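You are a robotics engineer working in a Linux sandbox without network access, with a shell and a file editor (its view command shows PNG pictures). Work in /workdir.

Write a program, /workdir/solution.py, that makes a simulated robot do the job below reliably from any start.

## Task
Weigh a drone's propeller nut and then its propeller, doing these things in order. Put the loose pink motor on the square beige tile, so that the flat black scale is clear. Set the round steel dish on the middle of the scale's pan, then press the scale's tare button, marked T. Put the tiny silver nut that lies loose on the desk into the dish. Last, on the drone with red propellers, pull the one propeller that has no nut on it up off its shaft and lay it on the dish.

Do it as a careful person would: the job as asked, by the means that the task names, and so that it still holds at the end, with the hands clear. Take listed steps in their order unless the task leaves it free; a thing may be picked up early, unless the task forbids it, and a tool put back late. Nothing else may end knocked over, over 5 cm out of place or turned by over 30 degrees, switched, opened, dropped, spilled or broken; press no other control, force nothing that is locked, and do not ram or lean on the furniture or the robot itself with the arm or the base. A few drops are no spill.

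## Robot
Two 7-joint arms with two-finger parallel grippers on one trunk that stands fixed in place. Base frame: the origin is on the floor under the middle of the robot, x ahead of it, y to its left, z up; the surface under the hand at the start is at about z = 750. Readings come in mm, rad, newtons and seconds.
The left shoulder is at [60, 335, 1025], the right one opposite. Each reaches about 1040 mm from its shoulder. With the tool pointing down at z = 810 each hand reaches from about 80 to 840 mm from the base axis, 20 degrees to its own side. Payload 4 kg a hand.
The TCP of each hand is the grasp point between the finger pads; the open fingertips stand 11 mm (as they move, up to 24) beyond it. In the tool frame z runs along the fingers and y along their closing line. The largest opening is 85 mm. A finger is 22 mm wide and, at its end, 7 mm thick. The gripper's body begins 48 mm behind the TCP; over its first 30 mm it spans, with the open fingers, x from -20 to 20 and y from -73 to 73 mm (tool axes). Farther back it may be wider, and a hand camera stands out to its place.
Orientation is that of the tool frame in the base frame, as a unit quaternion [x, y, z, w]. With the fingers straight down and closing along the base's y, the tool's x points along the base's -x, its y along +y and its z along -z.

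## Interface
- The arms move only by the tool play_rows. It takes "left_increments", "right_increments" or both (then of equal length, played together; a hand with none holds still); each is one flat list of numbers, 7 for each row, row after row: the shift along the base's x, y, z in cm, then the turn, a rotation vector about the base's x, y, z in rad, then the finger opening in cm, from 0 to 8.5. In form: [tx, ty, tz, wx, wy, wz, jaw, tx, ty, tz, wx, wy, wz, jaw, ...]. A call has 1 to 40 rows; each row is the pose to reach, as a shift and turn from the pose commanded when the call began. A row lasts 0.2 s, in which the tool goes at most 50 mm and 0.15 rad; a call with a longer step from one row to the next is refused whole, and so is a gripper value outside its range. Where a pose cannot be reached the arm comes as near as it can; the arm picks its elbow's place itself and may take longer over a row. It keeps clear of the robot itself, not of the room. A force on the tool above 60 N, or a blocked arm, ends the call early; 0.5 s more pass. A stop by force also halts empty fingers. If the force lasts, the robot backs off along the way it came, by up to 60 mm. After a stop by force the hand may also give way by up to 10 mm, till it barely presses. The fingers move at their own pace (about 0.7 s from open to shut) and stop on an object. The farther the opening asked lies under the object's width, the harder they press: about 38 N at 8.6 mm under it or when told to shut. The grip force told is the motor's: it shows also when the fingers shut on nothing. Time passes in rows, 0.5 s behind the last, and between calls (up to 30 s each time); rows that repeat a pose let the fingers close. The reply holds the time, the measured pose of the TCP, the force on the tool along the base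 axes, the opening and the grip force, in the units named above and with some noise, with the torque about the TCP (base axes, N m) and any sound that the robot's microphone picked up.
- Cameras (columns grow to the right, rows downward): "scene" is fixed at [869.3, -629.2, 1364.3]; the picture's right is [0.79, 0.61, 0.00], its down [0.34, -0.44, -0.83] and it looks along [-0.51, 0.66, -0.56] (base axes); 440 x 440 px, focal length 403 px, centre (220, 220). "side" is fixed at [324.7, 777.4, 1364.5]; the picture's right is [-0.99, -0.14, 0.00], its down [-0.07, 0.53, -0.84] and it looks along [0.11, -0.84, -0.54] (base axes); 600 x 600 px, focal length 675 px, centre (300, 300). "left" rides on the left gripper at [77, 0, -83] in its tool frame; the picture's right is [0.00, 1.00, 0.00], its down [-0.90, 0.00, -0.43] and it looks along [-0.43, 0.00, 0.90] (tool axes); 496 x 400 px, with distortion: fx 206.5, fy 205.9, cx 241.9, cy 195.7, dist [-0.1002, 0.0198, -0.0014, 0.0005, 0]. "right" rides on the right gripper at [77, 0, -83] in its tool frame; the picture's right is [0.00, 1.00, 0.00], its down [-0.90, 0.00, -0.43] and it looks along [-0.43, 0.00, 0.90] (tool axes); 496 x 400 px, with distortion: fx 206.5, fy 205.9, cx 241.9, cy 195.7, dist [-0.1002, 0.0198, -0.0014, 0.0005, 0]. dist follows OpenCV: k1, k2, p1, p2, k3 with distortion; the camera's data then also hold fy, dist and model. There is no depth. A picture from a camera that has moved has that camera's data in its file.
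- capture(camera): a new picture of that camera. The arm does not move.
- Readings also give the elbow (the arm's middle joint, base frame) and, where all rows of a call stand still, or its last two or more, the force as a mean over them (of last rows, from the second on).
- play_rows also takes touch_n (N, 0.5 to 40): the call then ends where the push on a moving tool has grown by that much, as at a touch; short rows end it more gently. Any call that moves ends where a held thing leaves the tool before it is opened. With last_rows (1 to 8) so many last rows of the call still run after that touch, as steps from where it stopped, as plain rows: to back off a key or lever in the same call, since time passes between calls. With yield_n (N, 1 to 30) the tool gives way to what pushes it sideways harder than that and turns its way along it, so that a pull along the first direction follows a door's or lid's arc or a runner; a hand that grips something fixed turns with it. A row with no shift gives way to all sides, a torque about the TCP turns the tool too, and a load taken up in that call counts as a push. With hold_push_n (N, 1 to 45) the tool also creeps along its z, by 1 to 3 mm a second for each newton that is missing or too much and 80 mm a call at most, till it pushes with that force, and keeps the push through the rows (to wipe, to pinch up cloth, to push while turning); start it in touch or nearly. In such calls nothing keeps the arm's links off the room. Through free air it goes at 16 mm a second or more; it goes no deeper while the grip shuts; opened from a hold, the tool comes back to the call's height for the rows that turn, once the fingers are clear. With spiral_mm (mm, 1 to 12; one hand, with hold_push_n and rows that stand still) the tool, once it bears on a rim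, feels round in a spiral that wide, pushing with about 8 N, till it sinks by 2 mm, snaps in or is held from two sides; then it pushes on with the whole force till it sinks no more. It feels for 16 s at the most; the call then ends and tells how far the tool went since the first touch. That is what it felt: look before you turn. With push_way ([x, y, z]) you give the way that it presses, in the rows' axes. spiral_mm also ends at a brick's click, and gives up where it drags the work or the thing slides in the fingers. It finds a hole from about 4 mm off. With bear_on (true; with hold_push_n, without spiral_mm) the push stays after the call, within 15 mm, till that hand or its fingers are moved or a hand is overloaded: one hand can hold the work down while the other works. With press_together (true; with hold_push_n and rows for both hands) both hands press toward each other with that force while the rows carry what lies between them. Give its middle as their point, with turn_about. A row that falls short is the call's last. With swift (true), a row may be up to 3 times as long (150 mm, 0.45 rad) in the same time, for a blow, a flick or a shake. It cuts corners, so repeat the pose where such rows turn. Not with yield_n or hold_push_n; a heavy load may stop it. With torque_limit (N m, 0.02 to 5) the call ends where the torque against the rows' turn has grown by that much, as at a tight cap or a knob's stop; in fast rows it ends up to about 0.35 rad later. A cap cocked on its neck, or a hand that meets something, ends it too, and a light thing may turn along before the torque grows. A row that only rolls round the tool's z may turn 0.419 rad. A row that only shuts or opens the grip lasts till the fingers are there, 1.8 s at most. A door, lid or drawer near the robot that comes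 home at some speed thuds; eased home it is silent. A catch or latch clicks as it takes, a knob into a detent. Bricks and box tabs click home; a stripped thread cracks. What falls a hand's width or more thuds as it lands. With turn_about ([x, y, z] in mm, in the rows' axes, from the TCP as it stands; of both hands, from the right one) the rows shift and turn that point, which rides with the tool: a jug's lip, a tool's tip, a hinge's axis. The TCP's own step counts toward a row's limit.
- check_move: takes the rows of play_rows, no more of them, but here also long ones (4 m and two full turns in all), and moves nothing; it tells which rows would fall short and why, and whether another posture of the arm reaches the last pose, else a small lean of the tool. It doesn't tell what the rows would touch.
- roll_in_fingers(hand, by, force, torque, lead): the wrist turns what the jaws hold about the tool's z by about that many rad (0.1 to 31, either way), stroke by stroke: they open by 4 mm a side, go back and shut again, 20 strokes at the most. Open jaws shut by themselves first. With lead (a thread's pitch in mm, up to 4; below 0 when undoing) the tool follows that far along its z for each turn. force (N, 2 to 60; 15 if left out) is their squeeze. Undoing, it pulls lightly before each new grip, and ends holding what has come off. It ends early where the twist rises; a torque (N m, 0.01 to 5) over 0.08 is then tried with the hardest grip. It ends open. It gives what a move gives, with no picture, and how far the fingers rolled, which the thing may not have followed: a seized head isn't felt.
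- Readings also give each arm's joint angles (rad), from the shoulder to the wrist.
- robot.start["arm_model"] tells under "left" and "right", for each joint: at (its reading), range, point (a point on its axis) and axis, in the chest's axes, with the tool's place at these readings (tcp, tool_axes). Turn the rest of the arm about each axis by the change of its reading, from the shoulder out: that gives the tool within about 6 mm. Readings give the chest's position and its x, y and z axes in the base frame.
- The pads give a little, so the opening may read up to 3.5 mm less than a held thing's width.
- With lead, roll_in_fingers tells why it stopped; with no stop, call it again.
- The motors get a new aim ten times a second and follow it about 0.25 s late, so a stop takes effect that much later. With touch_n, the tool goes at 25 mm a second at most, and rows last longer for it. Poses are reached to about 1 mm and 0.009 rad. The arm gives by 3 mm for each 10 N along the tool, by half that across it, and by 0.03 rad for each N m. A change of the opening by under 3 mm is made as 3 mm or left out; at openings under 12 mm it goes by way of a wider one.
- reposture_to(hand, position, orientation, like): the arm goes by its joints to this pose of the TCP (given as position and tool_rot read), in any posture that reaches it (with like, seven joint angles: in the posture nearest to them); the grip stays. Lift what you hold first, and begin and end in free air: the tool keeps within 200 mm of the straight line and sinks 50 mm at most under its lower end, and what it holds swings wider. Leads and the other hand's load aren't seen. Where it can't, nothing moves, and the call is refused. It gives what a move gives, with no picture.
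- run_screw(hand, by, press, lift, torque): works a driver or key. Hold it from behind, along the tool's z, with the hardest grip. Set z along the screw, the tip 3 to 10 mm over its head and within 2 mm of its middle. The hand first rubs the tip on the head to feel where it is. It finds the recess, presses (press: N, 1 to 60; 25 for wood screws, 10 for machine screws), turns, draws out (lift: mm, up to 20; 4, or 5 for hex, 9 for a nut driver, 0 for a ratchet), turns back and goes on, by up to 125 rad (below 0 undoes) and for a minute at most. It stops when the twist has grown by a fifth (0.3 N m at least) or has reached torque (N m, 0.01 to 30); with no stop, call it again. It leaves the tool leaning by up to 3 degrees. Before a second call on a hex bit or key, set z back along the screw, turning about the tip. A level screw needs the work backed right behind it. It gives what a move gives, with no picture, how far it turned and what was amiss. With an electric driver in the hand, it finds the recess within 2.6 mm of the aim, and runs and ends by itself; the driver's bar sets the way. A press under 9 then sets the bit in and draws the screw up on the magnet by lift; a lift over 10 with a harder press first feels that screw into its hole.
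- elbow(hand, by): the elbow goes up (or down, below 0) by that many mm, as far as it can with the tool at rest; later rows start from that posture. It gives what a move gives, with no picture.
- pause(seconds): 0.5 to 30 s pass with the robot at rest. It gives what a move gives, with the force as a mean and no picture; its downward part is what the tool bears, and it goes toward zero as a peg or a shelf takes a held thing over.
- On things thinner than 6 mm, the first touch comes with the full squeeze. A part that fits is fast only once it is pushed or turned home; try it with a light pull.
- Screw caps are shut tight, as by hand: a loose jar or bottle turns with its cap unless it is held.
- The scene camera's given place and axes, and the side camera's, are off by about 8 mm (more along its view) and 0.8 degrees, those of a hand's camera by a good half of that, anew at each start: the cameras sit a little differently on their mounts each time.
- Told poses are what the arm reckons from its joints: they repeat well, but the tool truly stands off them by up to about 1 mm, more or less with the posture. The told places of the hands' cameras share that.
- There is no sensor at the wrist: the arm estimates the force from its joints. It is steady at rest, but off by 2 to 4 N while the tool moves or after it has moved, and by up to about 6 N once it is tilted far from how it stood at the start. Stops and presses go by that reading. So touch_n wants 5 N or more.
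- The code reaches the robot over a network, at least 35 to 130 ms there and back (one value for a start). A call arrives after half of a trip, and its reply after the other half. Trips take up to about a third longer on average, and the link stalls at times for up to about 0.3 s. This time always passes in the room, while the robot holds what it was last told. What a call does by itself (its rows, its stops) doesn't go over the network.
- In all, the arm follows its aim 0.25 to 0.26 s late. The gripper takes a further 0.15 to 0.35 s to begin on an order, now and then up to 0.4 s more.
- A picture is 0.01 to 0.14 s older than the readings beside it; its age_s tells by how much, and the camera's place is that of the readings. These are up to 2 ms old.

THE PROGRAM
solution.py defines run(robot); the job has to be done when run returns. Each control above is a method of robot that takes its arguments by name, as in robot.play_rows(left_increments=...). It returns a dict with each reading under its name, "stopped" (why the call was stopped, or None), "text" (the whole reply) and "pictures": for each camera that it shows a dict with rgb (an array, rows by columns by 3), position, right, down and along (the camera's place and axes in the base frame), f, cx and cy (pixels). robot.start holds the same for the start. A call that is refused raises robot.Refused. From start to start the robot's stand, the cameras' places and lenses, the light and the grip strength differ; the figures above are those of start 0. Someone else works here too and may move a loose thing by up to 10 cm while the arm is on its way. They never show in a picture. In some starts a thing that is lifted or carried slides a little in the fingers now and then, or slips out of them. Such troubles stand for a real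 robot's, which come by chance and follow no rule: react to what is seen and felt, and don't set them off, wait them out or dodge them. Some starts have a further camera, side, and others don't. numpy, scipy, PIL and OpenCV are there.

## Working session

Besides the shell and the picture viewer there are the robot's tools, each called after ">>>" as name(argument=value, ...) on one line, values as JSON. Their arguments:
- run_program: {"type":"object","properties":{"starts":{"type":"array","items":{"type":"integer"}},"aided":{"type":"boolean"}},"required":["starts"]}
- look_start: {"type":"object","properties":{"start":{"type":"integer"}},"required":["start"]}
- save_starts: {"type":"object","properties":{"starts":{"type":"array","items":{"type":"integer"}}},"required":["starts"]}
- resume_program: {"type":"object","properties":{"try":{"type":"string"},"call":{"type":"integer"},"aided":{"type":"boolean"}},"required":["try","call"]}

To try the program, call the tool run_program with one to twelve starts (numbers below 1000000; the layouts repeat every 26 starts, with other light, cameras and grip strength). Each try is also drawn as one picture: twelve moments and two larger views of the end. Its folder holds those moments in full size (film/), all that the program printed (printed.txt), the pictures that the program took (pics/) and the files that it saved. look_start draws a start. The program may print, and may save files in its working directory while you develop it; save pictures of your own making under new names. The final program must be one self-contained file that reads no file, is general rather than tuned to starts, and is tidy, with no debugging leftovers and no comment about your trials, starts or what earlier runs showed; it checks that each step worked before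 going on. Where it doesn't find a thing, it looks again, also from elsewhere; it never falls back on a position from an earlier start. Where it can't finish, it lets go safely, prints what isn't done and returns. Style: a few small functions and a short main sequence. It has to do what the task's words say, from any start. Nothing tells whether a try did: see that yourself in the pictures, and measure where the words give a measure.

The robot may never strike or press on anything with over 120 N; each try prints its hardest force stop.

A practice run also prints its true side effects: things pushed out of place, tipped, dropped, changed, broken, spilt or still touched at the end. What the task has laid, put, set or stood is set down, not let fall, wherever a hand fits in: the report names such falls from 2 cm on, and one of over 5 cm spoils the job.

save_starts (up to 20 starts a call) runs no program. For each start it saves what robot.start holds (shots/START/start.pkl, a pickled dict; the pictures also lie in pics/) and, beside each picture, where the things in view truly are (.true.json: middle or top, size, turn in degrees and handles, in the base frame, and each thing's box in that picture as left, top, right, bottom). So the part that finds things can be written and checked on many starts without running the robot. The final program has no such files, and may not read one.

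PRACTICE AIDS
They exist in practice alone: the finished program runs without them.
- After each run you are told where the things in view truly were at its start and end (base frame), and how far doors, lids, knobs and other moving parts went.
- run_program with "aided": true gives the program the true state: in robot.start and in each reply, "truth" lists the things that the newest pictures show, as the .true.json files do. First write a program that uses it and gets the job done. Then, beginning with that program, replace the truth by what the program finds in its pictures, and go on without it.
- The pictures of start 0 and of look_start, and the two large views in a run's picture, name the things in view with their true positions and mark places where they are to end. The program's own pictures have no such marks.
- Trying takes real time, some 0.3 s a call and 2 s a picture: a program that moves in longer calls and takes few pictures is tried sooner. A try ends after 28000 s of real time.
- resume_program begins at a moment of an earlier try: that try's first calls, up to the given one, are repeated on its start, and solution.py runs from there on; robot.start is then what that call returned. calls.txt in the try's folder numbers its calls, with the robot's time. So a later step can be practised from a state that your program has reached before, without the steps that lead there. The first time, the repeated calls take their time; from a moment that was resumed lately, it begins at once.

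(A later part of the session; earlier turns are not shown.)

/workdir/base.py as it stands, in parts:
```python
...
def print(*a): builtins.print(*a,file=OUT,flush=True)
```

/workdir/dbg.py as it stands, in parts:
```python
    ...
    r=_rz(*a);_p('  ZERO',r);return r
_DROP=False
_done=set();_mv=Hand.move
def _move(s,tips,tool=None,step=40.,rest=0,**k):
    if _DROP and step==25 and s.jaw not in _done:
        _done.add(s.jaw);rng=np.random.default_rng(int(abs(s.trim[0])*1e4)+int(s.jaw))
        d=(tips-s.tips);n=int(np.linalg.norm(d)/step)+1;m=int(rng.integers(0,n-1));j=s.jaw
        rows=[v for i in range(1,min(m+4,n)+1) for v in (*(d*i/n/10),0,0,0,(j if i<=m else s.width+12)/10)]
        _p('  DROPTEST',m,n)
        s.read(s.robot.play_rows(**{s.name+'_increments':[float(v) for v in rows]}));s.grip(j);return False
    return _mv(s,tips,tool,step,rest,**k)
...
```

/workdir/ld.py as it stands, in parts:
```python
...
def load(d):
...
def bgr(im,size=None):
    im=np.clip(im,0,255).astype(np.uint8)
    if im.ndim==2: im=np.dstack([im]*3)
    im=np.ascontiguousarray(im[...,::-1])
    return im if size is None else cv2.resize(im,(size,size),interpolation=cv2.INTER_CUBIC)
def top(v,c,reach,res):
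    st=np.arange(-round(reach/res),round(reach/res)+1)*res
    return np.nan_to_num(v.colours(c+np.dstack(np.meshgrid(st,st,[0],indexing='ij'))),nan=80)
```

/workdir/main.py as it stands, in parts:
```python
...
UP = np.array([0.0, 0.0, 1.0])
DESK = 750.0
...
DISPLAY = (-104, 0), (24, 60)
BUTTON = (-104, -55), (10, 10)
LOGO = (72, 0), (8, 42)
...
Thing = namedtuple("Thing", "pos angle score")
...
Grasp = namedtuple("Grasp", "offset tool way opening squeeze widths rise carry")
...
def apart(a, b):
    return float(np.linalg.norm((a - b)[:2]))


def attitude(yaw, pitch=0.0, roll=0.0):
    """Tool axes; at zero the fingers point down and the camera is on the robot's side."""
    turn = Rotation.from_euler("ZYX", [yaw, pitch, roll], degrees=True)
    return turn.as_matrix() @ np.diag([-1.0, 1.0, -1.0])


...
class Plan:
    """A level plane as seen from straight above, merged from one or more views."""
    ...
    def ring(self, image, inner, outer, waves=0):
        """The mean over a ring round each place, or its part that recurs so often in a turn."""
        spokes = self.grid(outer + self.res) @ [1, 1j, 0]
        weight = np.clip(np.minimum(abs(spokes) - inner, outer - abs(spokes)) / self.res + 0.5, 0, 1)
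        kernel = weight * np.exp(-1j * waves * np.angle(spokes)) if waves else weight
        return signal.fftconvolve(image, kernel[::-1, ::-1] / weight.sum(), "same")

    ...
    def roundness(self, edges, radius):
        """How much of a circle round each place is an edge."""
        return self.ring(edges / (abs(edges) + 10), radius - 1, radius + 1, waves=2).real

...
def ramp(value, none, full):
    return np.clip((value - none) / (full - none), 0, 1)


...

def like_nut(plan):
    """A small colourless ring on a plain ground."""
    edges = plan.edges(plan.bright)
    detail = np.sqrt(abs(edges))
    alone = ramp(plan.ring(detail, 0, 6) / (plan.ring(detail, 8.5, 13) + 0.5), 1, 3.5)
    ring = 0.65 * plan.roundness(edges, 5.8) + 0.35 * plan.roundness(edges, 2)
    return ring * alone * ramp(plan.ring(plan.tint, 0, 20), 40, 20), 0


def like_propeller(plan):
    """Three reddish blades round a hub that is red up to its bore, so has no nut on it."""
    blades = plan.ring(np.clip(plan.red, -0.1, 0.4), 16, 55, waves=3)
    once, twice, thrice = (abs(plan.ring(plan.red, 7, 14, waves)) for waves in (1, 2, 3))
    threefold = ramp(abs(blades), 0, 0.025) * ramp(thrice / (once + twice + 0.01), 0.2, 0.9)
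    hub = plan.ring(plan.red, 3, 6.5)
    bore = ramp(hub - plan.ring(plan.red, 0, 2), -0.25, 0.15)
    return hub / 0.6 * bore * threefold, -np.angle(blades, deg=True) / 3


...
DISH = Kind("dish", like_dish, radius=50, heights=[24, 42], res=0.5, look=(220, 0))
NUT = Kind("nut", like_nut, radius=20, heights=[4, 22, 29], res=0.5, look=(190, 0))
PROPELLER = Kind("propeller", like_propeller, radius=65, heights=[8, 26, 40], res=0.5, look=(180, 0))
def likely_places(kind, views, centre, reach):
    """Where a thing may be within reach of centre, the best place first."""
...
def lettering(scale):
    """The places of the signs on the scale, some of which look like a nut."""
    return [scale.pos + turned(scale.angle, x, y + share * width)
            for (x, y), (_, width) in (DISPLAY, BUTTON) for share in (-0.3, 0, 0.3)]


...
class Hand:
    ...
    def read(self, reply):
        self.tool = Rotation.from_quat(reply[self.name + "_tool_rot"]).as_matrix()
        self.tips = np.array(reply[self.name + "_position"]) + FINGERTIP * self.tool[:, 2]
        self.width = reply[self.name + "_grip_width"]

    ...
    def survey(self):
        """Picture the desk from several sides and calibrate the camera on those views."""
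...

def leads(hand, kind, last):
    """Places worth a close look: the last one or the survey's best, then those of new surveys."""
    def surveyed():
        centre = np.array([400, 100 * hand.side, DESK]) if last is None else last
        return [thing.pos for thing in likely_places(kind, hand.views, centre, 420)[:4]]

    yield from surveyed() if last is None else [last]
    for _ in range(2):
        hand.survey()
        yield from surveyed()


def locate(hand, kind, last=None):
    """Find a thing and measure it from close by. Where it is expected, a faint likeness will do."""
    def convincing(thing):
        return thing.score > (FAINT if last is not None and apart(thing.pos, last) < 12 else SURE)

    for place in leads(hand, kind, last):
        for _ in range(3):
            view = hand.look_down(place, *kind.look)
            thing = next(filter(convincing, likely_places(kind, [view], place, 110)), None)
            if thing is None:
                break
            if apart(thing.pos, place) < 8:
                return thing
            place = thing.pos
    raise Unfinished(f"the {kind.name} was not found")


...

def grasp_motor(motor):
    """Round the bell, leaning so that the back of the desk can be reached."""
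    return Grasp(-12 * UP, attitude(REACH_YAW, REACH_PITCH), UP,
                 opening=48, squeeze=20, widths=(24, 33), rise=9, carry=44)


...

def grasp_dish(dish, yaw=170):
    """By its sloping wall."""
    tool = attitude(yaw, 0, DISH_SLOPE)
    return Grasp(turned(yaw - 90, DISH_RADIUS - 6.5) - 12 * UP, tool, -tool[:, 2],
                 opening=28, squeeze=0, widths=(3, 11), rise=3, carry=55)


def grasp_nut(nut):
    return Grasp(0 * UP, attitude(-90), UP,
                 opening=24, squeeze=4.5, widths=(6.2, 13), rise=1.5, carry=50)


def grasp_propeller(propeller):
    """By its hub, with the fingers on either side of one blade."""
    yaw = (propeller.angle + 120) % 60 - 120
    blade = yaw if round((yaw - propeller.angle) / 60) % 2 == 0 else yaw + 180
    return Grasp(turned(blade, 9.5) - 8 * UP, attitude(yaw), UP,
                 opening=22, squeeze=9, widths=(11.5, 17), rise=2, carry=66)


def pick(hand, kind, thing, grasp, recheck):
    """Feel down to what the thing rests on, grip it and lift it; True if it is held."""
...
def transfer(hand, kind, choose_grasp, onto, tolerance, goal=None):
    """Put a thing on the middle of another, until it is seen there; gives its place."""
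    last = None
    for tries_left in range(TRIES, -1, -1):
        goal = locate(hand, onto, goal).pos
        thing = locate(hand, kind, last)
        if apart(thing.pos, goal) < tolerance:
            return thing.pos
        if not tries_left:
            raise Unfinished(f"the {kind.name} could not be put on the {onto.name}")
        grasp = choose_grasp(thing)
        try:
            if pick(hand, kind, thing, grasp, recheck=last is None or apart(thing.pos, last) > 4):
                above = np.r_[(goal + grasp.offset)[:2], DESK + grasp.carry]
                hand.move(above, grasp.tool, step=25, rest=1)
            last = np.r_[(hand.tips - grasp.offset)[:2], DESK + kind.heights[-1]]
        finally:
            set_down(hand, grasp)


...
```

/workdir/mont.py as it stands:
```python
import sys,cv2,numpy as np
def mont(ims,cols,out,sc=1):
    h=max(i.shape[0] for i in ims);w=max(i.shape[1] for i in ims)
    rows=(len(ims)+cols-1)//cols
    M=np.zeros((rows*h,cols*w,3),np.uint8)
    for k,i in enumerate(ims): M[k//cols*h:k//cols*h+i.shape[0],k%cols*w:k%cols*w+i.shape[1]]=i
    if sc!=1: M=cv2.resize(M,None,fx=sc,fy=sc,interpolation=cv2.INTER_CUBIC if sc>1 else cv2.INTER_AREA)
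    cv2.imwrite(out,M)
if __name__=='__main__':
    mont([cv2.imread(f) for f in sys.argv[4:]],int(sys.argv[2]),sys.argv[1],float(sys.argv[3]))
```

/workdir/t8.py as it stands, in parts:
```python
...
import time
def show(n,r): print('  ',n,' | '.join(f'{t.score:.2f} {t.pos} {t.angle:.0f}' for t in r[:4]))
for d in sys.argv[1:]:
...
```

View /workdir/v/a.png

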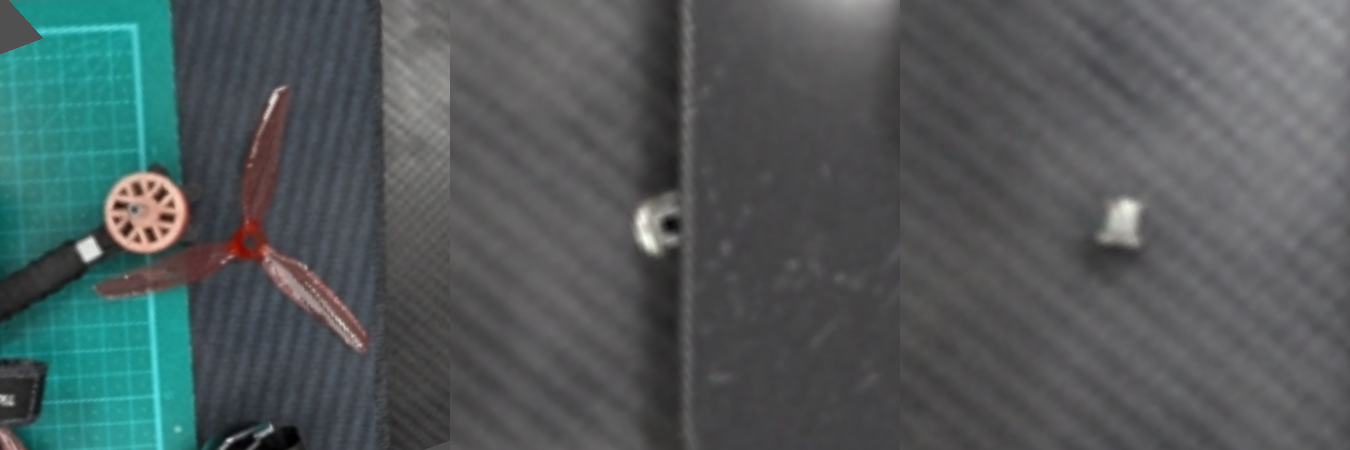

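```bash
cd /workdir && awk '/^  22[0-9] |^  2[3-6][0-9] |TRUE prop|SEE prop/' runs/016_start18/out.txt | tail -62 | cut -c1-170; sed -n 236,241p runs/016_start18/calls.txt | cut -c1-200
```

```text
      TRUE prop [358.0, -249.0, 783.0] -90.0 3
      TRUE prop [359.0, -250.0, 785.0] -87.0 2
      TRUE prop [358.0, -250.0, 785.0] -90.0 2
      TRUE prop [358.0, -249.0, 821.0] -90.0 2
  220 r 482.6 [394.6, -7.5, 838.9] d [ 27.3 243.7   0.4] w 25.5 0.0 Fz 0.1
      TRUE prop [378.0, -72.0, 754.0] -104.0 11
  221 r 484.2 [394.6, -7.1, 839.4] d [0. 0. 0.] w 9.2 0.1 Fz 0.0
  222 r 485.8 [394.6, -7.1, 839.4] d [0. 0. 0.] w 22.0 0.1 Fz 0.0
  223 r 487.3 [394.8, -7.0, 900.0] d [ 0.  0. 60.] w 22.0 0.1 Fz 0.1
  224 r 488.7 [394.8, -7.1, 923.2] d [ 0.   0.  23.6] w 85.1 0.0 Fz -1.9
  225 r 492.4 [331.0, 26.3, 923.8] d [-64.1  33.6   0.3] w 85.1 0.0 Fz -0.9
  227 r 495.7 [324.7, -22.4, 923.6] d [ -6.6 -48.8  -0. ] w 85.1 0.1 Fz -1.5
  228 r 498.1 [324.2, -22.7, 881.5] d [ -0.3  -0.1 -42.1] w 85.1 0.0 Fz -3.0
  SEE propeller 1 0.74 [385.7 -64.  758. ] 31
  230 r 502.8 [318.0, -88.3, 881.4] d [ -5.8 -65.8   0. ] w 85.1 0.0 Fz -1.6
  231 r 504.9 [318.6, -88.4, 849.3] d [  0.4  -0.2 -31.9] w 85.1 0.0 Fz -1.0
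  SEE propeller 1 1.15 [385.7 -65.  758. ] 33
  233 r 507.5 [318.8, -87.9, 864.3] d [ 0.   0.  14.6] w 22.0 0.2 Fz -1.0
  234 r 511.0 [386.1, -75.1, 863.6] d [67.3 13.4 -0.3] w 22.0 0.0 Fz 0.1
  235 r 512.3 [386.4, -74.4, 850.7] d [  0.    0.6 -13.6] w 22.0 0.0 Fz -1.0
  SEE propeller 1 0.76 [386.2 -64.  758. ] 31
  237 r 521.1 [386.2, -74.5, 774.2] d [ -0.3  -0.1 -84.7] w 22.4 0.0 Fz -2.0 stopped in row 39 (right hand): the force on the tool changed by as much as
  238 r 521.9 [386.0, -74.3, 776.5] d [ 0.1 -0.1  2. ] w 22.0 0.0 Fz -3.6
  239 r 523.5 [386.0, -74.5, 776.3] d [0. 0. 0.] w 13.2 11.4 Fz -3.6
      TRUE prop [376.0, -69.0, 754.0] -111.0 5
  240 r 526.8 [385.9, -74.3, 840.0] d [-0.   0.1 63.7] w 7.3 0.0 Fz -0.9 stopped in row 13 (right hand): the held thing left the tool; the commanded
      TRUE prop [383.0, -74.0, 754.0] -107.0 0
  241 r 528.7 [386.1, -74.3, 840.0] d [0. 0. 0.] w 22.4 0.1 Fz -0.9
  242 r 530.3 [386.2, -74.5, 900.8] d [ 0.  0. 60.] w 22.4 0.0 Fz -2.6
  243 r 531.6 [385.9, -74.2, 923.3] d [ 0.   0.  22.8] w 85.1 0.0 Fz -4.6
  244 r 536.9 [330.6, 26.9, 923.5] d [-54.7 100.7   0.2] w 85.1 0.1 Fz -1.6
  246 r 543.1 [319.0, -89.7, 923.3] d [ -12.3 -116.2   -0. ] w 85.1 0.1 Fz -2.6
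  247 r 545.6 [318.2, -89.1, 881.6] d [ -0.7   0.4 -41.8] w 85.1 0.2 Fz -0.9
  SEE propeller 1 0.92 [392.  -66.8 758. ] 30
  249 r 550.8 [392.3, -76.7, 881.8] d [73.9 12.8  0.1] w 22.4 0.0 Fz -1.5
  250 r 552.9 [391.6, -75.9, 849.2] d [ -0.2   0.4 -31.8] w 22.4 0.0 Fz -1.5
  SEE propeller 1 0.91 [392.5 -66.3 758. ] 30
  252 r 561.6 [392.2, -76.2, 774.3] d [  0.5  -0.4 -83.2] w 22.4 0.1 Fz -0.9 stopped in row 39 (right hand): the force on the tool changed by as much as
  253 r 562.4 [392.1, -76.4, 776.3] d [ 0.  -0.1  2. ] w 22.4 0.1 Fz -2.2
  254 r 564.0 [392.1, -76.5, 776.3] d [0. 0. 0.] w 13.6 13.5 Fz -2.2
      TRUE prop [382.0, -72.0, 754.0] -112.0 0
  255 r 566.8 [392.2, -76.2, 835.3] d [ 0.  -0.  63.7] w 6.8 0.0 Fz -0.2 stopped in row 13 (right hand): the held thing left the tool; the commanded
      TRUE prop [392.0, -75.0, 754.0] -106.0 0
  256 r 568.1 [392.3, -76.4, 835.3] d [0. 0. 0.] w 22.4 0.0 Fz -0.1
  257 r 569.7 [392.1, -76.4, 895.7] d [ 0.  0. 60.] w 22.4 0.1 Fz -0.4
  258 r 571.0 [391.8, -76.5, 923.2] d [ 0.   0.  27.9] w 85.1 0.1 Fz -0.7
  259 r 576.6 [332.3, 29.1, 923.5] d [-59.6 105.    0.3] w 85.1 0.1 Fz -1.7
  261 r 582.9 [325.3, -91.2, 923.4] d [  -7.5 -120.2   -0. ] w 85.1 0.0 Fz -1.2
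  262 r 585.4 [323.8, -91.6, 881.6] d [ -0.5   0.1 -41.9] w 85.1 0.1 Fz 0.0
  SEE propeller 1 0.90 [400.1 -68.7 758. ] 32
  264 r 588.0 [333.2, -93.3, 881.8] d [ 9.  -1.5 -0. ] w 85.1 0.0 Fz -2.0
  265 r 590.0 [332.8, -93.0, 849.4] d [ -0.4   0.2 -32.3] w 85.1 0.1 Fz -0.9
  SEE propeller 1 0.95 [400.1 -68.7 758. ] 32
  267 r 592.7 [333.0, -93.1, 864.2] d [ 0.   0.  14.5] w 22.0 0.0 Fz -1.5
  268 r 596.2 [400.8, -77.7, 863.5] d [67.4 14.9 -0.2] w 22.0 0.0 Fz -1.9
  269 r 597.5 [400.5, -78.0, 849.9] d [ -0.4  -0.5 -13.5] w 22.0 0.1 Fz -1.2
  SEE propeller 1 0.92 [400.6 -67.2 758. ] 31
      TRUE prop [391.0, -75.0, 754.0] -106.0 0
      TRUE prop [391.0, -74.0, 819.0] -110.0 33
      TRUE prop [392.0, 51.0, 819.0] -109.0 32
      TRUE prop [392.0, 50.0, 793.0] -105.0 0
  SEE propeller 1 1.02 [400.   57.4 776. ] 32
236 512.4 s capture
237 521.1 s play_rows
238 521.9 s play_rows
239 523.5 s play_rows
240 526.8 s play_rows
241 528.7 s play_rows
```

```bash
cd /workdir && cat > t9.py <<'E'
from ld import *
def like_lump(plan):
    edges = plan.edges(plan.bright)
    detail = np.sqrt(abs(edges))
    alone = ramp(plan.ring(detail, 0, 6) / (plan.ring(detail, 8.5, 13) + 0.5), 1, 3.5)
    lump = ramp(plan.ring(plan.bright, 0, 4) - plan.ring(plan.bright, 7, 10), 20, 70)*plan.roundness(edges,4.5)
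    return lump * alone * ramp(plan.ring(plan.tint, 0, 20), 40, 20), 0
K=NUT._replace(likeness=like_lump,heights=[5,23])
def show(n,r): print('  ',n,' | '.join(f'{t.score:.2f} {t.pos}' for t in r[:5]))
ims=[]
for d in sys.argv[1:]:
    V=load(d);c=V[-1].T['nut'];print(d,c)
    R=[v for v in V if v.name=='right']
    v=sorted([v for v in R if apart(v.T['nut'],c)<2],key=lambda v:apart(v.eye,c))[0]
    idx=[i for i in range(len(R)-5) if all(w.tag=='' for w in R[i:i+6])][-1]
    sv=R[idx:idx+6]
    show('close',likely_places(K,[v],v.eye,110))
    r=likely_places(K,sv,c+[30,0,0],420);show('survey',r)
    ims.append(np.hstack([bgr(top(min(R,key=lambda v:np.linalg.norm(v.eye-t.pos)),t.pos,25,.25),220) for t in (r+r+r)[:6]]))
cv2.imwrite('v/a.png',np.vstack(ims))
E
python t9.py runs/016_start2[012] runs/014_start19
```

```text
runs/016_start20 [400.  99. 779.]
   close 0.59 [293.   49.2 773. ] | 0.49 [468.5 116.7 773. ] | 0.43 [473.   82.7 755. ]
   survey 0.51 [403.  45. 773.] | 0.47 [470. 116. 773.] | 0.42 [297.  44. 773.] | 0.52 [ 458. -141.  773.] | 0.31 [469.  81. 773.]
runs/016_start21 [488. -36. 754.]
   close 0.61 [488.4 -39.4 755. ] | 0.49 [519.4  64.1 773. ]
   survey 0.57 [487. -42. 755.] | 0.80 [ 785. -172.  773.] | 0.91 [ 920. -348.  755.] | 0.91 [ 928. -386.  755.] | 0.42 [518.  30. 773.]
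runs/016_start22 [413. -34. 754.]
   close 0.55 [412.1 -33.8 755. ] | 0.20 [310.1  19.7 773. ]
   survey 0.77 [413. -33. 755.] | 0.50 [469. 117. 773.] | 0.44 [ 457. -141.  773.] | 0.44 [468.  79. 773.] | 0.76 [ 860. -285.  773.]
runs/014_start19 [450.  52. 779.]
   close 0.54 [517.4  66.8 773. ] | 0.46 [522.9  31.8 755. ] | 0.47 [344.4  -1.7 773. ]
   survey 0.44 [517.  66. 773.] | 0.55 [ 458. -101.  755.] | 0.37 [517.  30. 773.] | 0.63 [591. 355. 755.] | 0.39 [544. 251. 773.]
```

View /workdir/v/a.png

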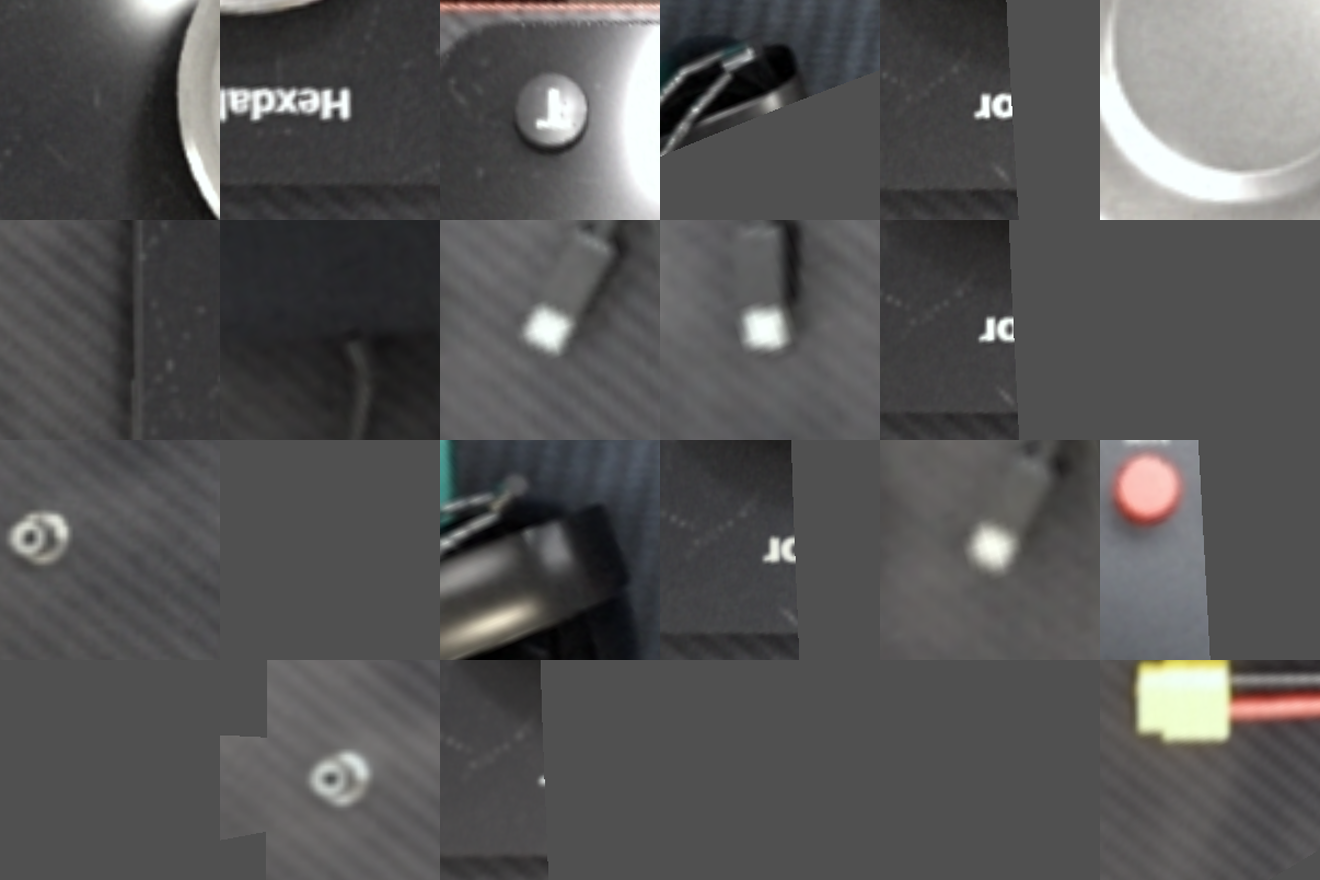

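```bash
cd /workdir && cat > t9.py <<'E'
from ld import *
from multiprocessing import Pool
def job(d):
    out=[]
    V=load(d)
    for i,v in enumerate(V):
        if v.name!='right' or not v.tag or v.eye[2]<925: continue
        pan=v.T['pan'];nut=v.T['nut']
        if v.T['prop'][1]>pan[1]-30: continue
        dec=lettering(Thing(pan,0,1))
        for h in (4,25):
            p=Plan([v],np.r_[v.eye[:2],750+h],130,.5)
            e=p.edges(p.bright);det=np.sqrt(abs(e))
            inn=p.ring(det,0,6);ratio=inn/(p.ring(det,8.5,13)+.5)
            con=p.ring(p.bright,0,4)-p.ring(p.bright,8.5,13)
            sd=np.sqrt(abs(p.ring(p.bright**2,8.5,13)-p.ring(p.bright,8.5,13)**2))
            lump=con/(sd+3)
            col=ramp(p.ring(p.tint,0,20),40,20);old=like_nut(p)[0]
            s=np.maximum(ratio,lump)*col
            pk=(s==ndimage.maximum_filter(s,31))&(s>2.5)&(abs(p.points-v.eye)[...,:2].max(2)<110)&(p.points[...,0]>230)
            for a,b in zip(*np.nonzero(pk)):
                P=p.points[a,b];Q=v.eye+(P-v.eye)*(nut[2]-v.eye[2])/(P[2]-v.eye[2])
                if min(apart(P,x) for x in dec)<16: continue
                lab=('dish' if nut[2]>775 else 'desk') if apart(Q,nut)<7 else 'no'
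                out.append((lab,d[5:],i,P.round().tolist(),round(ratio[a,b],1),round(lump[a,b],1),round(inn[a,b],1),round(old[a-3:a+4,b-3:b+4].max(),2),bgr(top(v,P,20,.25),120)))
    return out
R=sum(Pool(6).map(job,sys.argv[1:]),[])
rows=[]
for lab in('desk','dish'):
    A=np.array([r[4:8] for r in R if r[0]==lab]);print(lab,len(A),np.percentile(A,[0,10,50,100],axis=0).T.round(2).tolist())
print([r[1:8] for r in R if r[0]=='desk' and r[7]<.45 and '016' in r[1]][:14])
for k in (4,5):
    N=sorted([r for r in R if r[0]=='no'],key=lambda r:-r[k])[:12]
    print([tuple(map(float,r[4:8])) for r in N]);rows.append(np.hstack([r[8] for r in N]))
cv2.imwrite('v/a.png',np.vstack(rows))
E
python t9.py runs/016_start* runs/014_start19 runs/011_* | sed 's/np.float[0-9]*//g'
```

```text
desk 61 [[2.6, 3.3, 7.0, 14.2], [0.2, 0.6, 5.4, 8.9], [6.5, 10.5, 25.0, 33.7], [0.05, 0.13, 0.78, 0.9]]
dish 92 [[3.1, 3.51, 5.7, 15.2], [-8.2, -4.29, -2.3, 0.0], [8.1, 9.92, 15.55, 26.6], [-0.08, 0.33, 0.49, 0.67]]
[('016_start21', 46, [488.0, -38.0, 754.0], (2.6), (0.7), (6.5), (0.07)), ('016_start21', 47, [487.0, -38.0, 754.0], (3.5), (1.4), (10.5), (0.13)), ('016_start21', 47, [484.0, -31.0, 775.0], (3.3), (1.0), (9.4), (0.1)), ('016_start21', 54, [488.0, -39.0, 754.0], (5.2), (3.4), (26.0), (0.4)), ('016_start21', 54, [487.0, -39.0, 775.0], (4.9), (3.0), (24.1), (0.34)), ('016_start21', 56, [488.0, -37.0, 754.0], (2.9), (0.2), (9.4), (0.05)), ('016_start21', 56, [492.0, -30.0, 775.0], (2.8), (0.3), (8.8), (0.05)), ('016_start21', 64, [488.0, -39.0, 754.0], (5.1), (3.1), (28.8), (0.41)), ('016_start21', 64, [488.0, -39.0, 775.0], (4.9), (2.8), (26.8), (0.37)), ('016_start21', 66, [489.0, -38.0, 754.0], (3.2), (0.6), (10.0), (0.09)), ('016_start21', 66, [492.0, -30.0, 775.0], (3.1), (0.4), (9.3),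 (0.05)), ('016_start22', 49, [414.0, -35.0, 754.0], (5.2), (3.9), (21.6), (0.37)), ('016_start22', 49, [414.0, -35.0, 775.0], (5.1), (3.3), (20.3), (0.33)), ('016_start22', 51, [416.0, -25.0, 775.0], (6.2), (4.6), (23.0), (0.42))]
[(6.9, 4.9, 26.0, 0.43), (6.7, 5.5, 26.4, 0.52), (6.3, 5.5, 23.5, 0.74), (6.3, 2.6, 17.3, 0.0), (6.3, 2.4, 18.7, 0.04), (6.3, 5.2, 25.8, 0.43), (6.2, 2.9, 12.7, 0.28), (5.8, 2.7, 36.9, 0.27), (5.8, 1.8, 16.3, 0.03), (5.8, 2.1, 11.8, 0.23), (5.8, 1.7, 17.6, 0.01), (5.7, 2.6, 38.6, 0.29)]
[(5.5, 6.3, 23.1, 0.52), (6.3, 5.5, 23.5, 0.74), (6.7, 5.5, 26.4, 0.52), (6.3, 5.2, 25.8, 0.43), (6.9, 4.9, 26.0, 0.43), (3.6, 4.9, 21.0, 0.5), (4.3, 4.7, 17.0, 0.76), (4.0, 4.7, 24.2, 0.7), (3.2, 4.5, 10.6, 0.45), (3.3, 4.5, 17.9, 0.47), (3.3, 4.4, 17.7, 0.71), (3.4, 4.4, 16.7, 0.52)]
```

View /workdir/v/a.png

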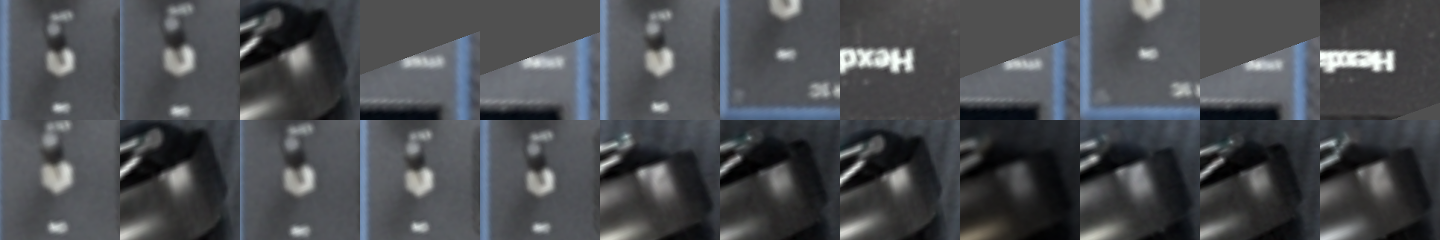

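```bash
cd /workdir && cat > t9.py <<'E'
from ld import *
from multiprocessing import Pool
def job(d):
    out=[]
    V=load(d)
    for i,v in enumerate(V):
        if v.name!='right' or not v.tag: continue
        pan=v.T['pan'];nut=v.T['nut']
        if v.T['prop'][1]>pan[1]-30: continue
        dec=lettering(Thing(pan,0,1))
        for t in likely_places(NUT._replace(likeness=OLD),[v],v.eye,125):
            P=t.pos;Q=v.eye+(P-v.eye)*(nut[2]-v.eye[2])/(P[2]-v.eye[2])
            lab=('dish' if nut[2]>775 else 'desk') if apart(Q,nut)<7 else 'no'
            if lab=='desk' and '016_start22' in d and nut[1]>-40: lab='side'
            if lab=='desk' and '016_start21' in d and nut[1]>-40: lab='edge'
            if lab=='no' and min(apart(P,x) for x in dec)<16: lab='T'
            if lab in('no','T') and t.score<.38: continue
            if lab in('desk','dish') and apart(P,v.eye)>25: lab+='-off'
            out.append((lab,d[5:],i,t,Plan([v],P,30,.5)))
    return out
import main_v1;OLD=main_v1.like_nut
if __name__=='__main__':
    R=sum(Pool(6).map(job,sys.argv[1:]),[]);pickle.dump(R,open('v/nuts.pkl','wb'))
E
python t9.py runs/016_start* runs/014_start19 runs/011_*
cat > t10.py <<'E'
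from ld import *
R=pickle.load(open('v/nuts.pkl','rb'))
def feats(p):
    b=p.bright;n=b.shape[0]//2;r=lambda im,a,c:p.ring(im,a,c)[n,n]
    det=np.sqrt(abs(p.edges(b)))
    return [r(b,3,5)-p.ring(b,0,1.5)[n-3:n+4,n-3:n+4].min(), r(b,3,5.5)-r(b,7.5,10), r(b,0,3.5)-r(b,7.5,10), np.sqrt(abs(r(b*b,9,22)-r(b,9,22)**2)), np.sqrt(r(det**2,0,6)/r(det**2,9,22)),r(det,0,6)/(r(det,8.5,13)+.5)]
print('old bore ann lump sd22 rms22 ratio')
for lab in sorted({r[0] for r in R}):
    A=np.array([[r[3].score*100]+feats(r[4]) for r in R if r[0]==lab]);print(lab,len(A));print(np.percentile(A,[0,10,50,90,100],axis=0).round(1))
for r in sorted([r for r in R if r[0]=='no'],key=lambda r:-r[3].score)[:14]: print(r[1],r[2],r[3].pos,round(r[3].score,2),np.array(feats(r[4])))
E
python t10.py
```

```text
old bore ann lump sd22 rms22 ratio
T 119
[[ 38.2 -74.8 -96.4 -21.9   4.1   0.7   2.5]
 [ 40.3 -60.  -81.9 -18.7   5.7   1.4   2.7]
 [ 54.8  -8.6  79.9  94.   18.5   3.    4. ]
 [ 58.4  40.  106.5 118.6  74.    5.7   5.6]
 [ 63.2  62.4 127.1 146.3  80.7   7.4   7. ]]
desk 17
[[ 79.3  34.5  47.   41.5   5.5   2.6   6.6]
 [ 81.   54.   60.9  45.1   5.9   8.1   7. ]
 [ 83.4  94.3  67.8  55.4   8.6   9.1   7.5]
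 [ 86.5 114.7  82.3  61.5  12.   10.1   8.5]
 [ 91.3 142.   92.6  80.   39.5  10.5   9.5]]
desk-off 25
[[ 47.3  24.3  35.4  42.6   3.8   2.6   3.3]
 [ 55.8  33.6  40.4  49.5   4.1   4.4   4.5]
 [ 60.7  63.9  55.2  57.4   5.5   9.1   7.1]
 [ 66.7  89.6  83.3  63.6  34.9  12.5   9.2]
 [ 71.5 116.3  99.5  72.4  51.5  15.2   9.8]]
dish 42
[[ 32.6  -4.1 -48.7 -54.2   1.6   5.1   3.4]
 [ 45.    1.2 -45.  -44.5   6.7   5.8   3.9]
 [ 51.7  15.1 -36.5 -34.6  18.6   8.2   5.9]
 [ 62.9  40.4 -28.  -26.7  27.4  13.9  12.3]
 [ 67.   56.9 -19.8 -23.3  30.7  25.8  15.1]]
dish-off 4
[[ 43.   13.7 -44.8 -59.5   8.6   2.2   3.1]
 [ 43.1  26.5 -43.5 -57.    9.1   2.5   3.3]
 [ 44.1  69.1 -25.9 -45.4  14.5   4.4   3.9]
 [ 60.4  89.8  -4.4 -26.8  56.1   7.7   4.5]
 [ 67.1  93.2  -1.5 -21.2  72.1   8.5   4.7]]
edge 3
[[ 21.6 -17.9   4.   27.1  12.1   4.8   3.3]
 [ 25.4   0.5  12.7  27.3  12.3   4.9   3.4]
 [ 40.4  74.3  47.8  28.1  13.4   5.1   4.1]
 [ 41.3  80.4  50.   30.6  14.8   5.4   4.3]
 [ 41.5  81.9  50.6  31.2  15.2   5.4   4.4]]
no 50
[[  38.   -52.9  -57.9 -101.8   16.9    1.1    2.6]
 [  38.8  -41.3   35.7   63.    24.4    1.3    2.8]
 [  41.6  -30.6   45.8   93.    34.9    1.8    3.5]
 [  52.4   -4.7   60.9  111.6   49.6    2.9    4.9]
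 [  75.2   73.    71.7  144.7   80.7    3.2    6.5]]
side 6
[[ 32.8 -61.7  13.4  56.2   6.9   5.6   4. ]
 [ 37.3 -59.7  13.5  57.7   7.4   5.8   4.1]
 [ 46.6 -45.8  24.8  98.4  11.7   7.7   5.6]
 [ 51.1 -31.6  30.5 102.6  12.9  13.7   9.4]
 [ 51.6 -28.7  30.7 104.5  12.9  14.3   9.6]]
016_start20 63 [ 457.3 -139.8  772. ] 0.75 [-30.5  46.   83.8  24.9   1.4   3.5]
016_start20 65 [ 467.9 -146.2  754. ] 0.74 [-43.4  57.4 113.2  30.7   1.6   5.3]
016_start20 65 [ 377.4 -205.2  779. ] 0.58 [-52.9  61.1 144.7  39.8   2.5   3.5]
016_start22 39 [ 520.  -160.8  754. ] 0.53 [-29.5  44.7 101.9  47.1   1.5   3.2]
016_start22 52 [768.9 111.5 754. ] 0.52 [27.3 64.  78.1 16.9  3.2  6.5]
016_start20 46 [351.4  87.3 754. ] 0.52 [ 73.  -37.  -84.1  80.5   2.2   3.7]
011_start17 32 [ 460.6 -148.1  754. ] 0.52 [-18.4  56.3  84.8  28.9   1.4   3.4]
016_start22 62 [769. 112. 754.] 0.52 [ 3.2 68.  94.5 17.6  3.1  5.9]
011_start3 28 [ 460.6 -198.3  754. ] 0.5 [-13.4  71.7 100.3  31.7   1.5   3.5]
011_start14 26 [361.8  75.8 772. ] 0.5 [ 59.4 -40.3 -83.5  65.9   1.9   3.5]
011_start3 29 [ 514.  -208.7  754. ] 0.49 [-37.7  37.7  79.2  35.1   1.3   2.7]
011_start16 29 [ 511.5 -198.3  754. ] 0.47 [-19.2  60.8  90.2  29.7   1.4   3.2]
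011_start3 35 [ 471.2 -191.7  754. ] 0.47 [-31.5  41.2  92.1  32.2   1.4   3.4]
011_start17 33 [363.3  73.  779. ] 0.45 [  50.5  -57.9 -101.8   80.7    2.1    3.5]
```

```bash
cd /workdir && python - <<'E'
s=open('main.py').read()
a=s.index('def like_nut');b=s.index('def like_propeller')
s=s[:a]+'''def like_nut(plan):
    """A small colourless ring round a bore or, however it lies, a speck on a wide plain ground."""
    edges = plan.edges(plan.bright)
    detail = np.sqrt(abs(edges))
    alone = ramp(plan.ring(detail, 0, 6) / (plan.ring(detail, 8.5, 13) + 0.5), 1, 3.5)
    ring = 0.65 * plan.roundness(edges, 5.8) + 0.35 * plan.roundness(edges, 2)
    bore = ramp(plan.ring(plan.bright, 3, 5) - ndimage.minimum_filter(plan.bright, 5), -15, 10)
    speck = ramp(plan.ring(detail ** 2, 2, 6) / (plan.ring(detail ** 2, 9, 22) + 2), 10, 26)
    likeness = np.maximum(ring * bore * alone, speck * (0.6 + 0.3 * ring))
    return likeness * ramp(plan.ring(plan.tint, 0, 20), 40, 20), 0


'''+s[b:]
s=s.replace('like_nut, radius=20','like_nut, radius=25')
open('main.py','w').write(s)
E
cat > t9.py <<'E'
from ld import *
from multiprocessing import Pool
def job(d):
    out=[]
    V=load(d);first=[i for i,v in enumerate(V) if v.name=='right'][0]
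    for i,v in enumerate(V):
        sv=i==first+5
        if v.name!='right' or not (v.tag or sv): continue
        pan=v.T['pan'];nut=v.T['nut']
        if v.T['prop'][1]>pan[1]-30: continue
        K=NUT._replace(decoys=lettering(Thing(pan,0,1)))
        for t in (likely_places(K,V[first:first+6],np.array([400,-100,750.]),420) if sv else likely_places(K,[v],v.eye,125)):
            P=t.pos;Q=P if sv else v.eye+(P-v.eye)*(nut[2]-v.eye[2])/(P[2]-v.eye[2])
            lab=('dish' if nut[2]>775 else 'desk') if apart(Q,nut)<7 else 'no'
            if lab=='desk' and '016_start22' in d and nut[1]>-40: lab='side'
            if lab=='desk' and '016_start21' in d and nut[1]>-40: lab='edge'
            if lab=='no' and t.score<.35: continue
            if sv: lab+='-survey'
            elif lab in('desk','dish') and apart(P,v.eye)>25: lab+='-off'
            out.append((lab,d[5:],i,t,apart(Q,nut),apart(P,nut),bgr(top(v,P,25,.25),120)))
    return out
if __name__=='__main__':
    R=sum(Pool(6).map(job,sys.argv[1:]),[])
    for lab in sorted({r[0] for r in R}):
        A=np.array([[r[3].score*100,r[4],r[5]] for r in R if r[0]==lab]);print(lab,len(A),np.percentile(A,[0,10,50,90,100],axis=0).T.round(1).tolist())
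    rows=[]
    for lab in 'no','no-survey':
        N=sorted([r for r in R if r[0]==lab],key=lambda r:-r[3].score)[:10]
        for r in N: print(lab,r[1],r[2],r[3].pos,round(r[3].score,2))
        rows.append(np.hstack([r[6] for r in (N*10)[:10]]))
    cv2.imwrite('v/a.png',np.vstack(rows))
E
python t9.py runs/016_start* runs/014_start19 runs/011_*
```

```text
desk 17 [[83.8, 84.3, 85.0, 86.6, 91.3], [0.2, 0.2, 0.5, 1.0, 1.4], [0.2, 0.2, 0.6, 1.1, 1.8]]
desk-off 25 [[61.4, 72.6, 77.8, 79.2, 80.8], [0.1, 0.7, 1.2, 2.1, 2.9], [0.1, 1.0, 2.5, 13.5, 15.7]]
desk-survey 13 [[78.9, 79.8, 82.2, 83.7, 84.1], [0.0, 0.2, 2.0, 5.1, 6.0], [0.0, 0.2, 2.0, 5.1, 6.0]]
dish 42 [[39.2, 70.0, 75.4, 78.9, 80.1], [0.1, 0.3, 0.7, 1.3, 1.5], [0.1, 0.3, 0.7, 1.3, 1.5]]
dish-off 5 [[22.6, 30.7, 71.9, 77.5, 80.1], [1.3, 1.3, 2.8, 3.3, 3.4], [1.0, 1.2, 2.8, 6.4, 8.4]]
edge 3 [[35.0, 42.4, 71.9, 72.0, 72.0], [1.1, 1.2, 1.5, 1.7, 1.8], [1.1, 1.2, 1.5, 1.7, 1.8]]
no 29 [[35.1, 37.0, 63.3, 67.5, 69.6], [118.9, 141.8, 151.9, 318.9, 384.5], [110.1, 130.2, 144.1, 318.9, 384.5]]
no-survey 26 [[35.0, 35.9, 42.9, 66.7, 76.9], [101.5, 142.9, 403.4, 433.6, 464.9], [101.5, 142.9, 403.4, 433.6, 464.9]]
side 6 [[69.4, 70.9, 74.0, 75.3, 75.5], [1.6, 1.9, 2.5, 2.7, 2.8], [1.2, 1.4, 2.5, 12.2, 13.3]]
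no 016_start18 48 [466.1  32.4 779. ] 0.7
no 011_start17 33 [464.3  78.  779. ] 0.68
no 016_start20 46 [468.9  84.8 772. ] 0.68
no 011_start7 26 [514.6  28.5 779. ] 0.67
no 016_start22 40 [469.4  80.6 772. ] 0.67
no 016_start21 45 [514.2  28.8 779. ] 0.67
no 011_start3 26 [466.2  28.  779. ] 0.67
no 011_start13 26 [515.9  29.1 779. ] 0.66
no 016_start22 59 [464.3  75.5 779. ] 0.66
no 011_start15 26 [468.2  27.2 779. ] 0.65
no-survey 016_start21 42 [ 777. -171.  779.] 0.77
no-survey 011_start12 23 [ 731. -115.  779.] 0.74
no-survey 011_start13 23 [ 779. -169.  779.] 0.7
no-survey 011_start7 23 [ 772. -170.  779.] 0.63
no-survey 016_start20 43 [780. 127. 772.] 0.6
no-survey 011_start17 30 [777. 122. 779.] 0.59
no-survey 011_start3 23 [780.  74. 772.] 0.53
no-survey 011_start14 23 [779. 128. 772.] 0.51
no-survey 011_start13 23 [778. 105. 772.] 0.51
no-survey 016_start18 35 [781.  74. 772.] 0.51
```

View /workdir/v/a.png

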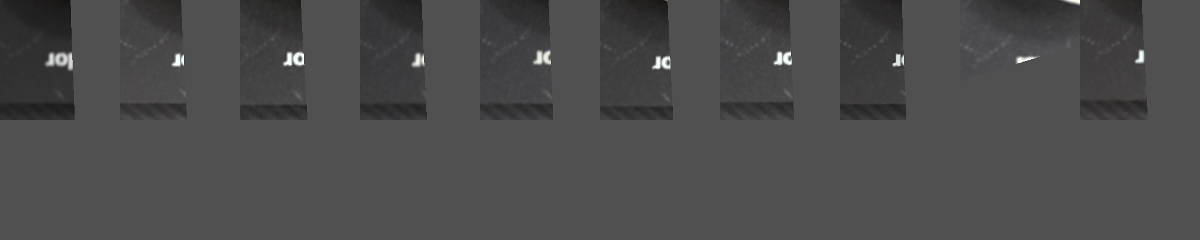

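```bash
cd /workdir && python - <<'E'
s=open('main.py').read()
def rep(a,b):
    global s
    assert s.count(a)==1,a
    s=s.replace(a,b)
rep("in (DISPLAY, BUTTON) for share","in (DISPLAY, BUTTON, LOGO) for share")
a=s.index('def leads');b=s.index('def locate')
s=s[:a]+'''def leads(hand, kind, last):
    """Places worth a close look: the last one or the survey's best, then more from new surveys."""
    def surveyed(count):
        area = (np.array([400, 100 * hand.side, DESK]), 420) if last is None else (last, 260)
        return [thing.pos for thing in likely_places(kind, hand.views, *area)[:count]]

    yield from surveyed(1) if last is None else [last]
    for count in 2, 4:
        hand.survey()
        yield from surveyed(count)


'''+s[b:]
rep("def grasp_motor(motor):","def grasp_motor(motor, misses):")
rep('''def grasp_dish(dish, yaw=170):
    """By its sloping wall."""
''','''def grasp_dish(dish, misses):
    """By its sloping wall, on another side after each miss."""
    yaw = (170, 110, 230)[misses % 3]
''')
rep('''def grasp_nut(nut):
    return Grasp(0 * UP, attitude(-90), UP,''','''def grasp_nut(nut, misses):
    """From straight above, turned further after each miss."""
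    return Grasp(0 * UP, attitude(-90 - 45 * (misses % 4)), UP,''')
rep('''def grasp_propeller(propeller):
    """By its hub, with the fingers on either side of one blade."""
    yaw = (propeller.angle + 120) % 60 - 120
''','''def grasp_propeller(propeller, misses):
    """By its hub, with the fingers on either side of one blade, another after each miss."""
    yaw = propeller.angle % 60 - 120 - 60 * (misses % 3)
''')
rep('''    last = None
    for tries_left''','''    last, misses = None, 0
    for tries_left''')
rep('''        grasp = choose_grasp(thing)
        try:
            if pick(hand, kind, thing, grasp, recheck=last is None or apart(thing.pos, last) > 4):''','''        misses = misses + 1 if last is not None and apart(thing.pos, last) < 4 else 0
        grasp = choose_grasp(thing, misses)
        try:
            if pick(hand, kind, thing, grasp, recheck=not misses):''')
open('main.py','w').write(s)
d=open('dbg.py').read()
d=d.replace("rng=np.random.default_rng(int(abs(s.trim[0])*1e4)+int(s.jaw))","rng=np.random.default_rng(int(abs(s.trim[0])*1e4)+int(s.jaw))")
d=d.replace("m=int(rng.integers(0,n-1));","m=int(rng.integers(5 if s.jaw==20 else 0,n-1));")
open('dbg.py','w').write(d)
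E
(cat main.py; sed 's/^_DROP=False/_DROP=True/' dbg.py) > solution.py; python -c "import solution" ; rm -f out.txt
```

```text
(no output)
```

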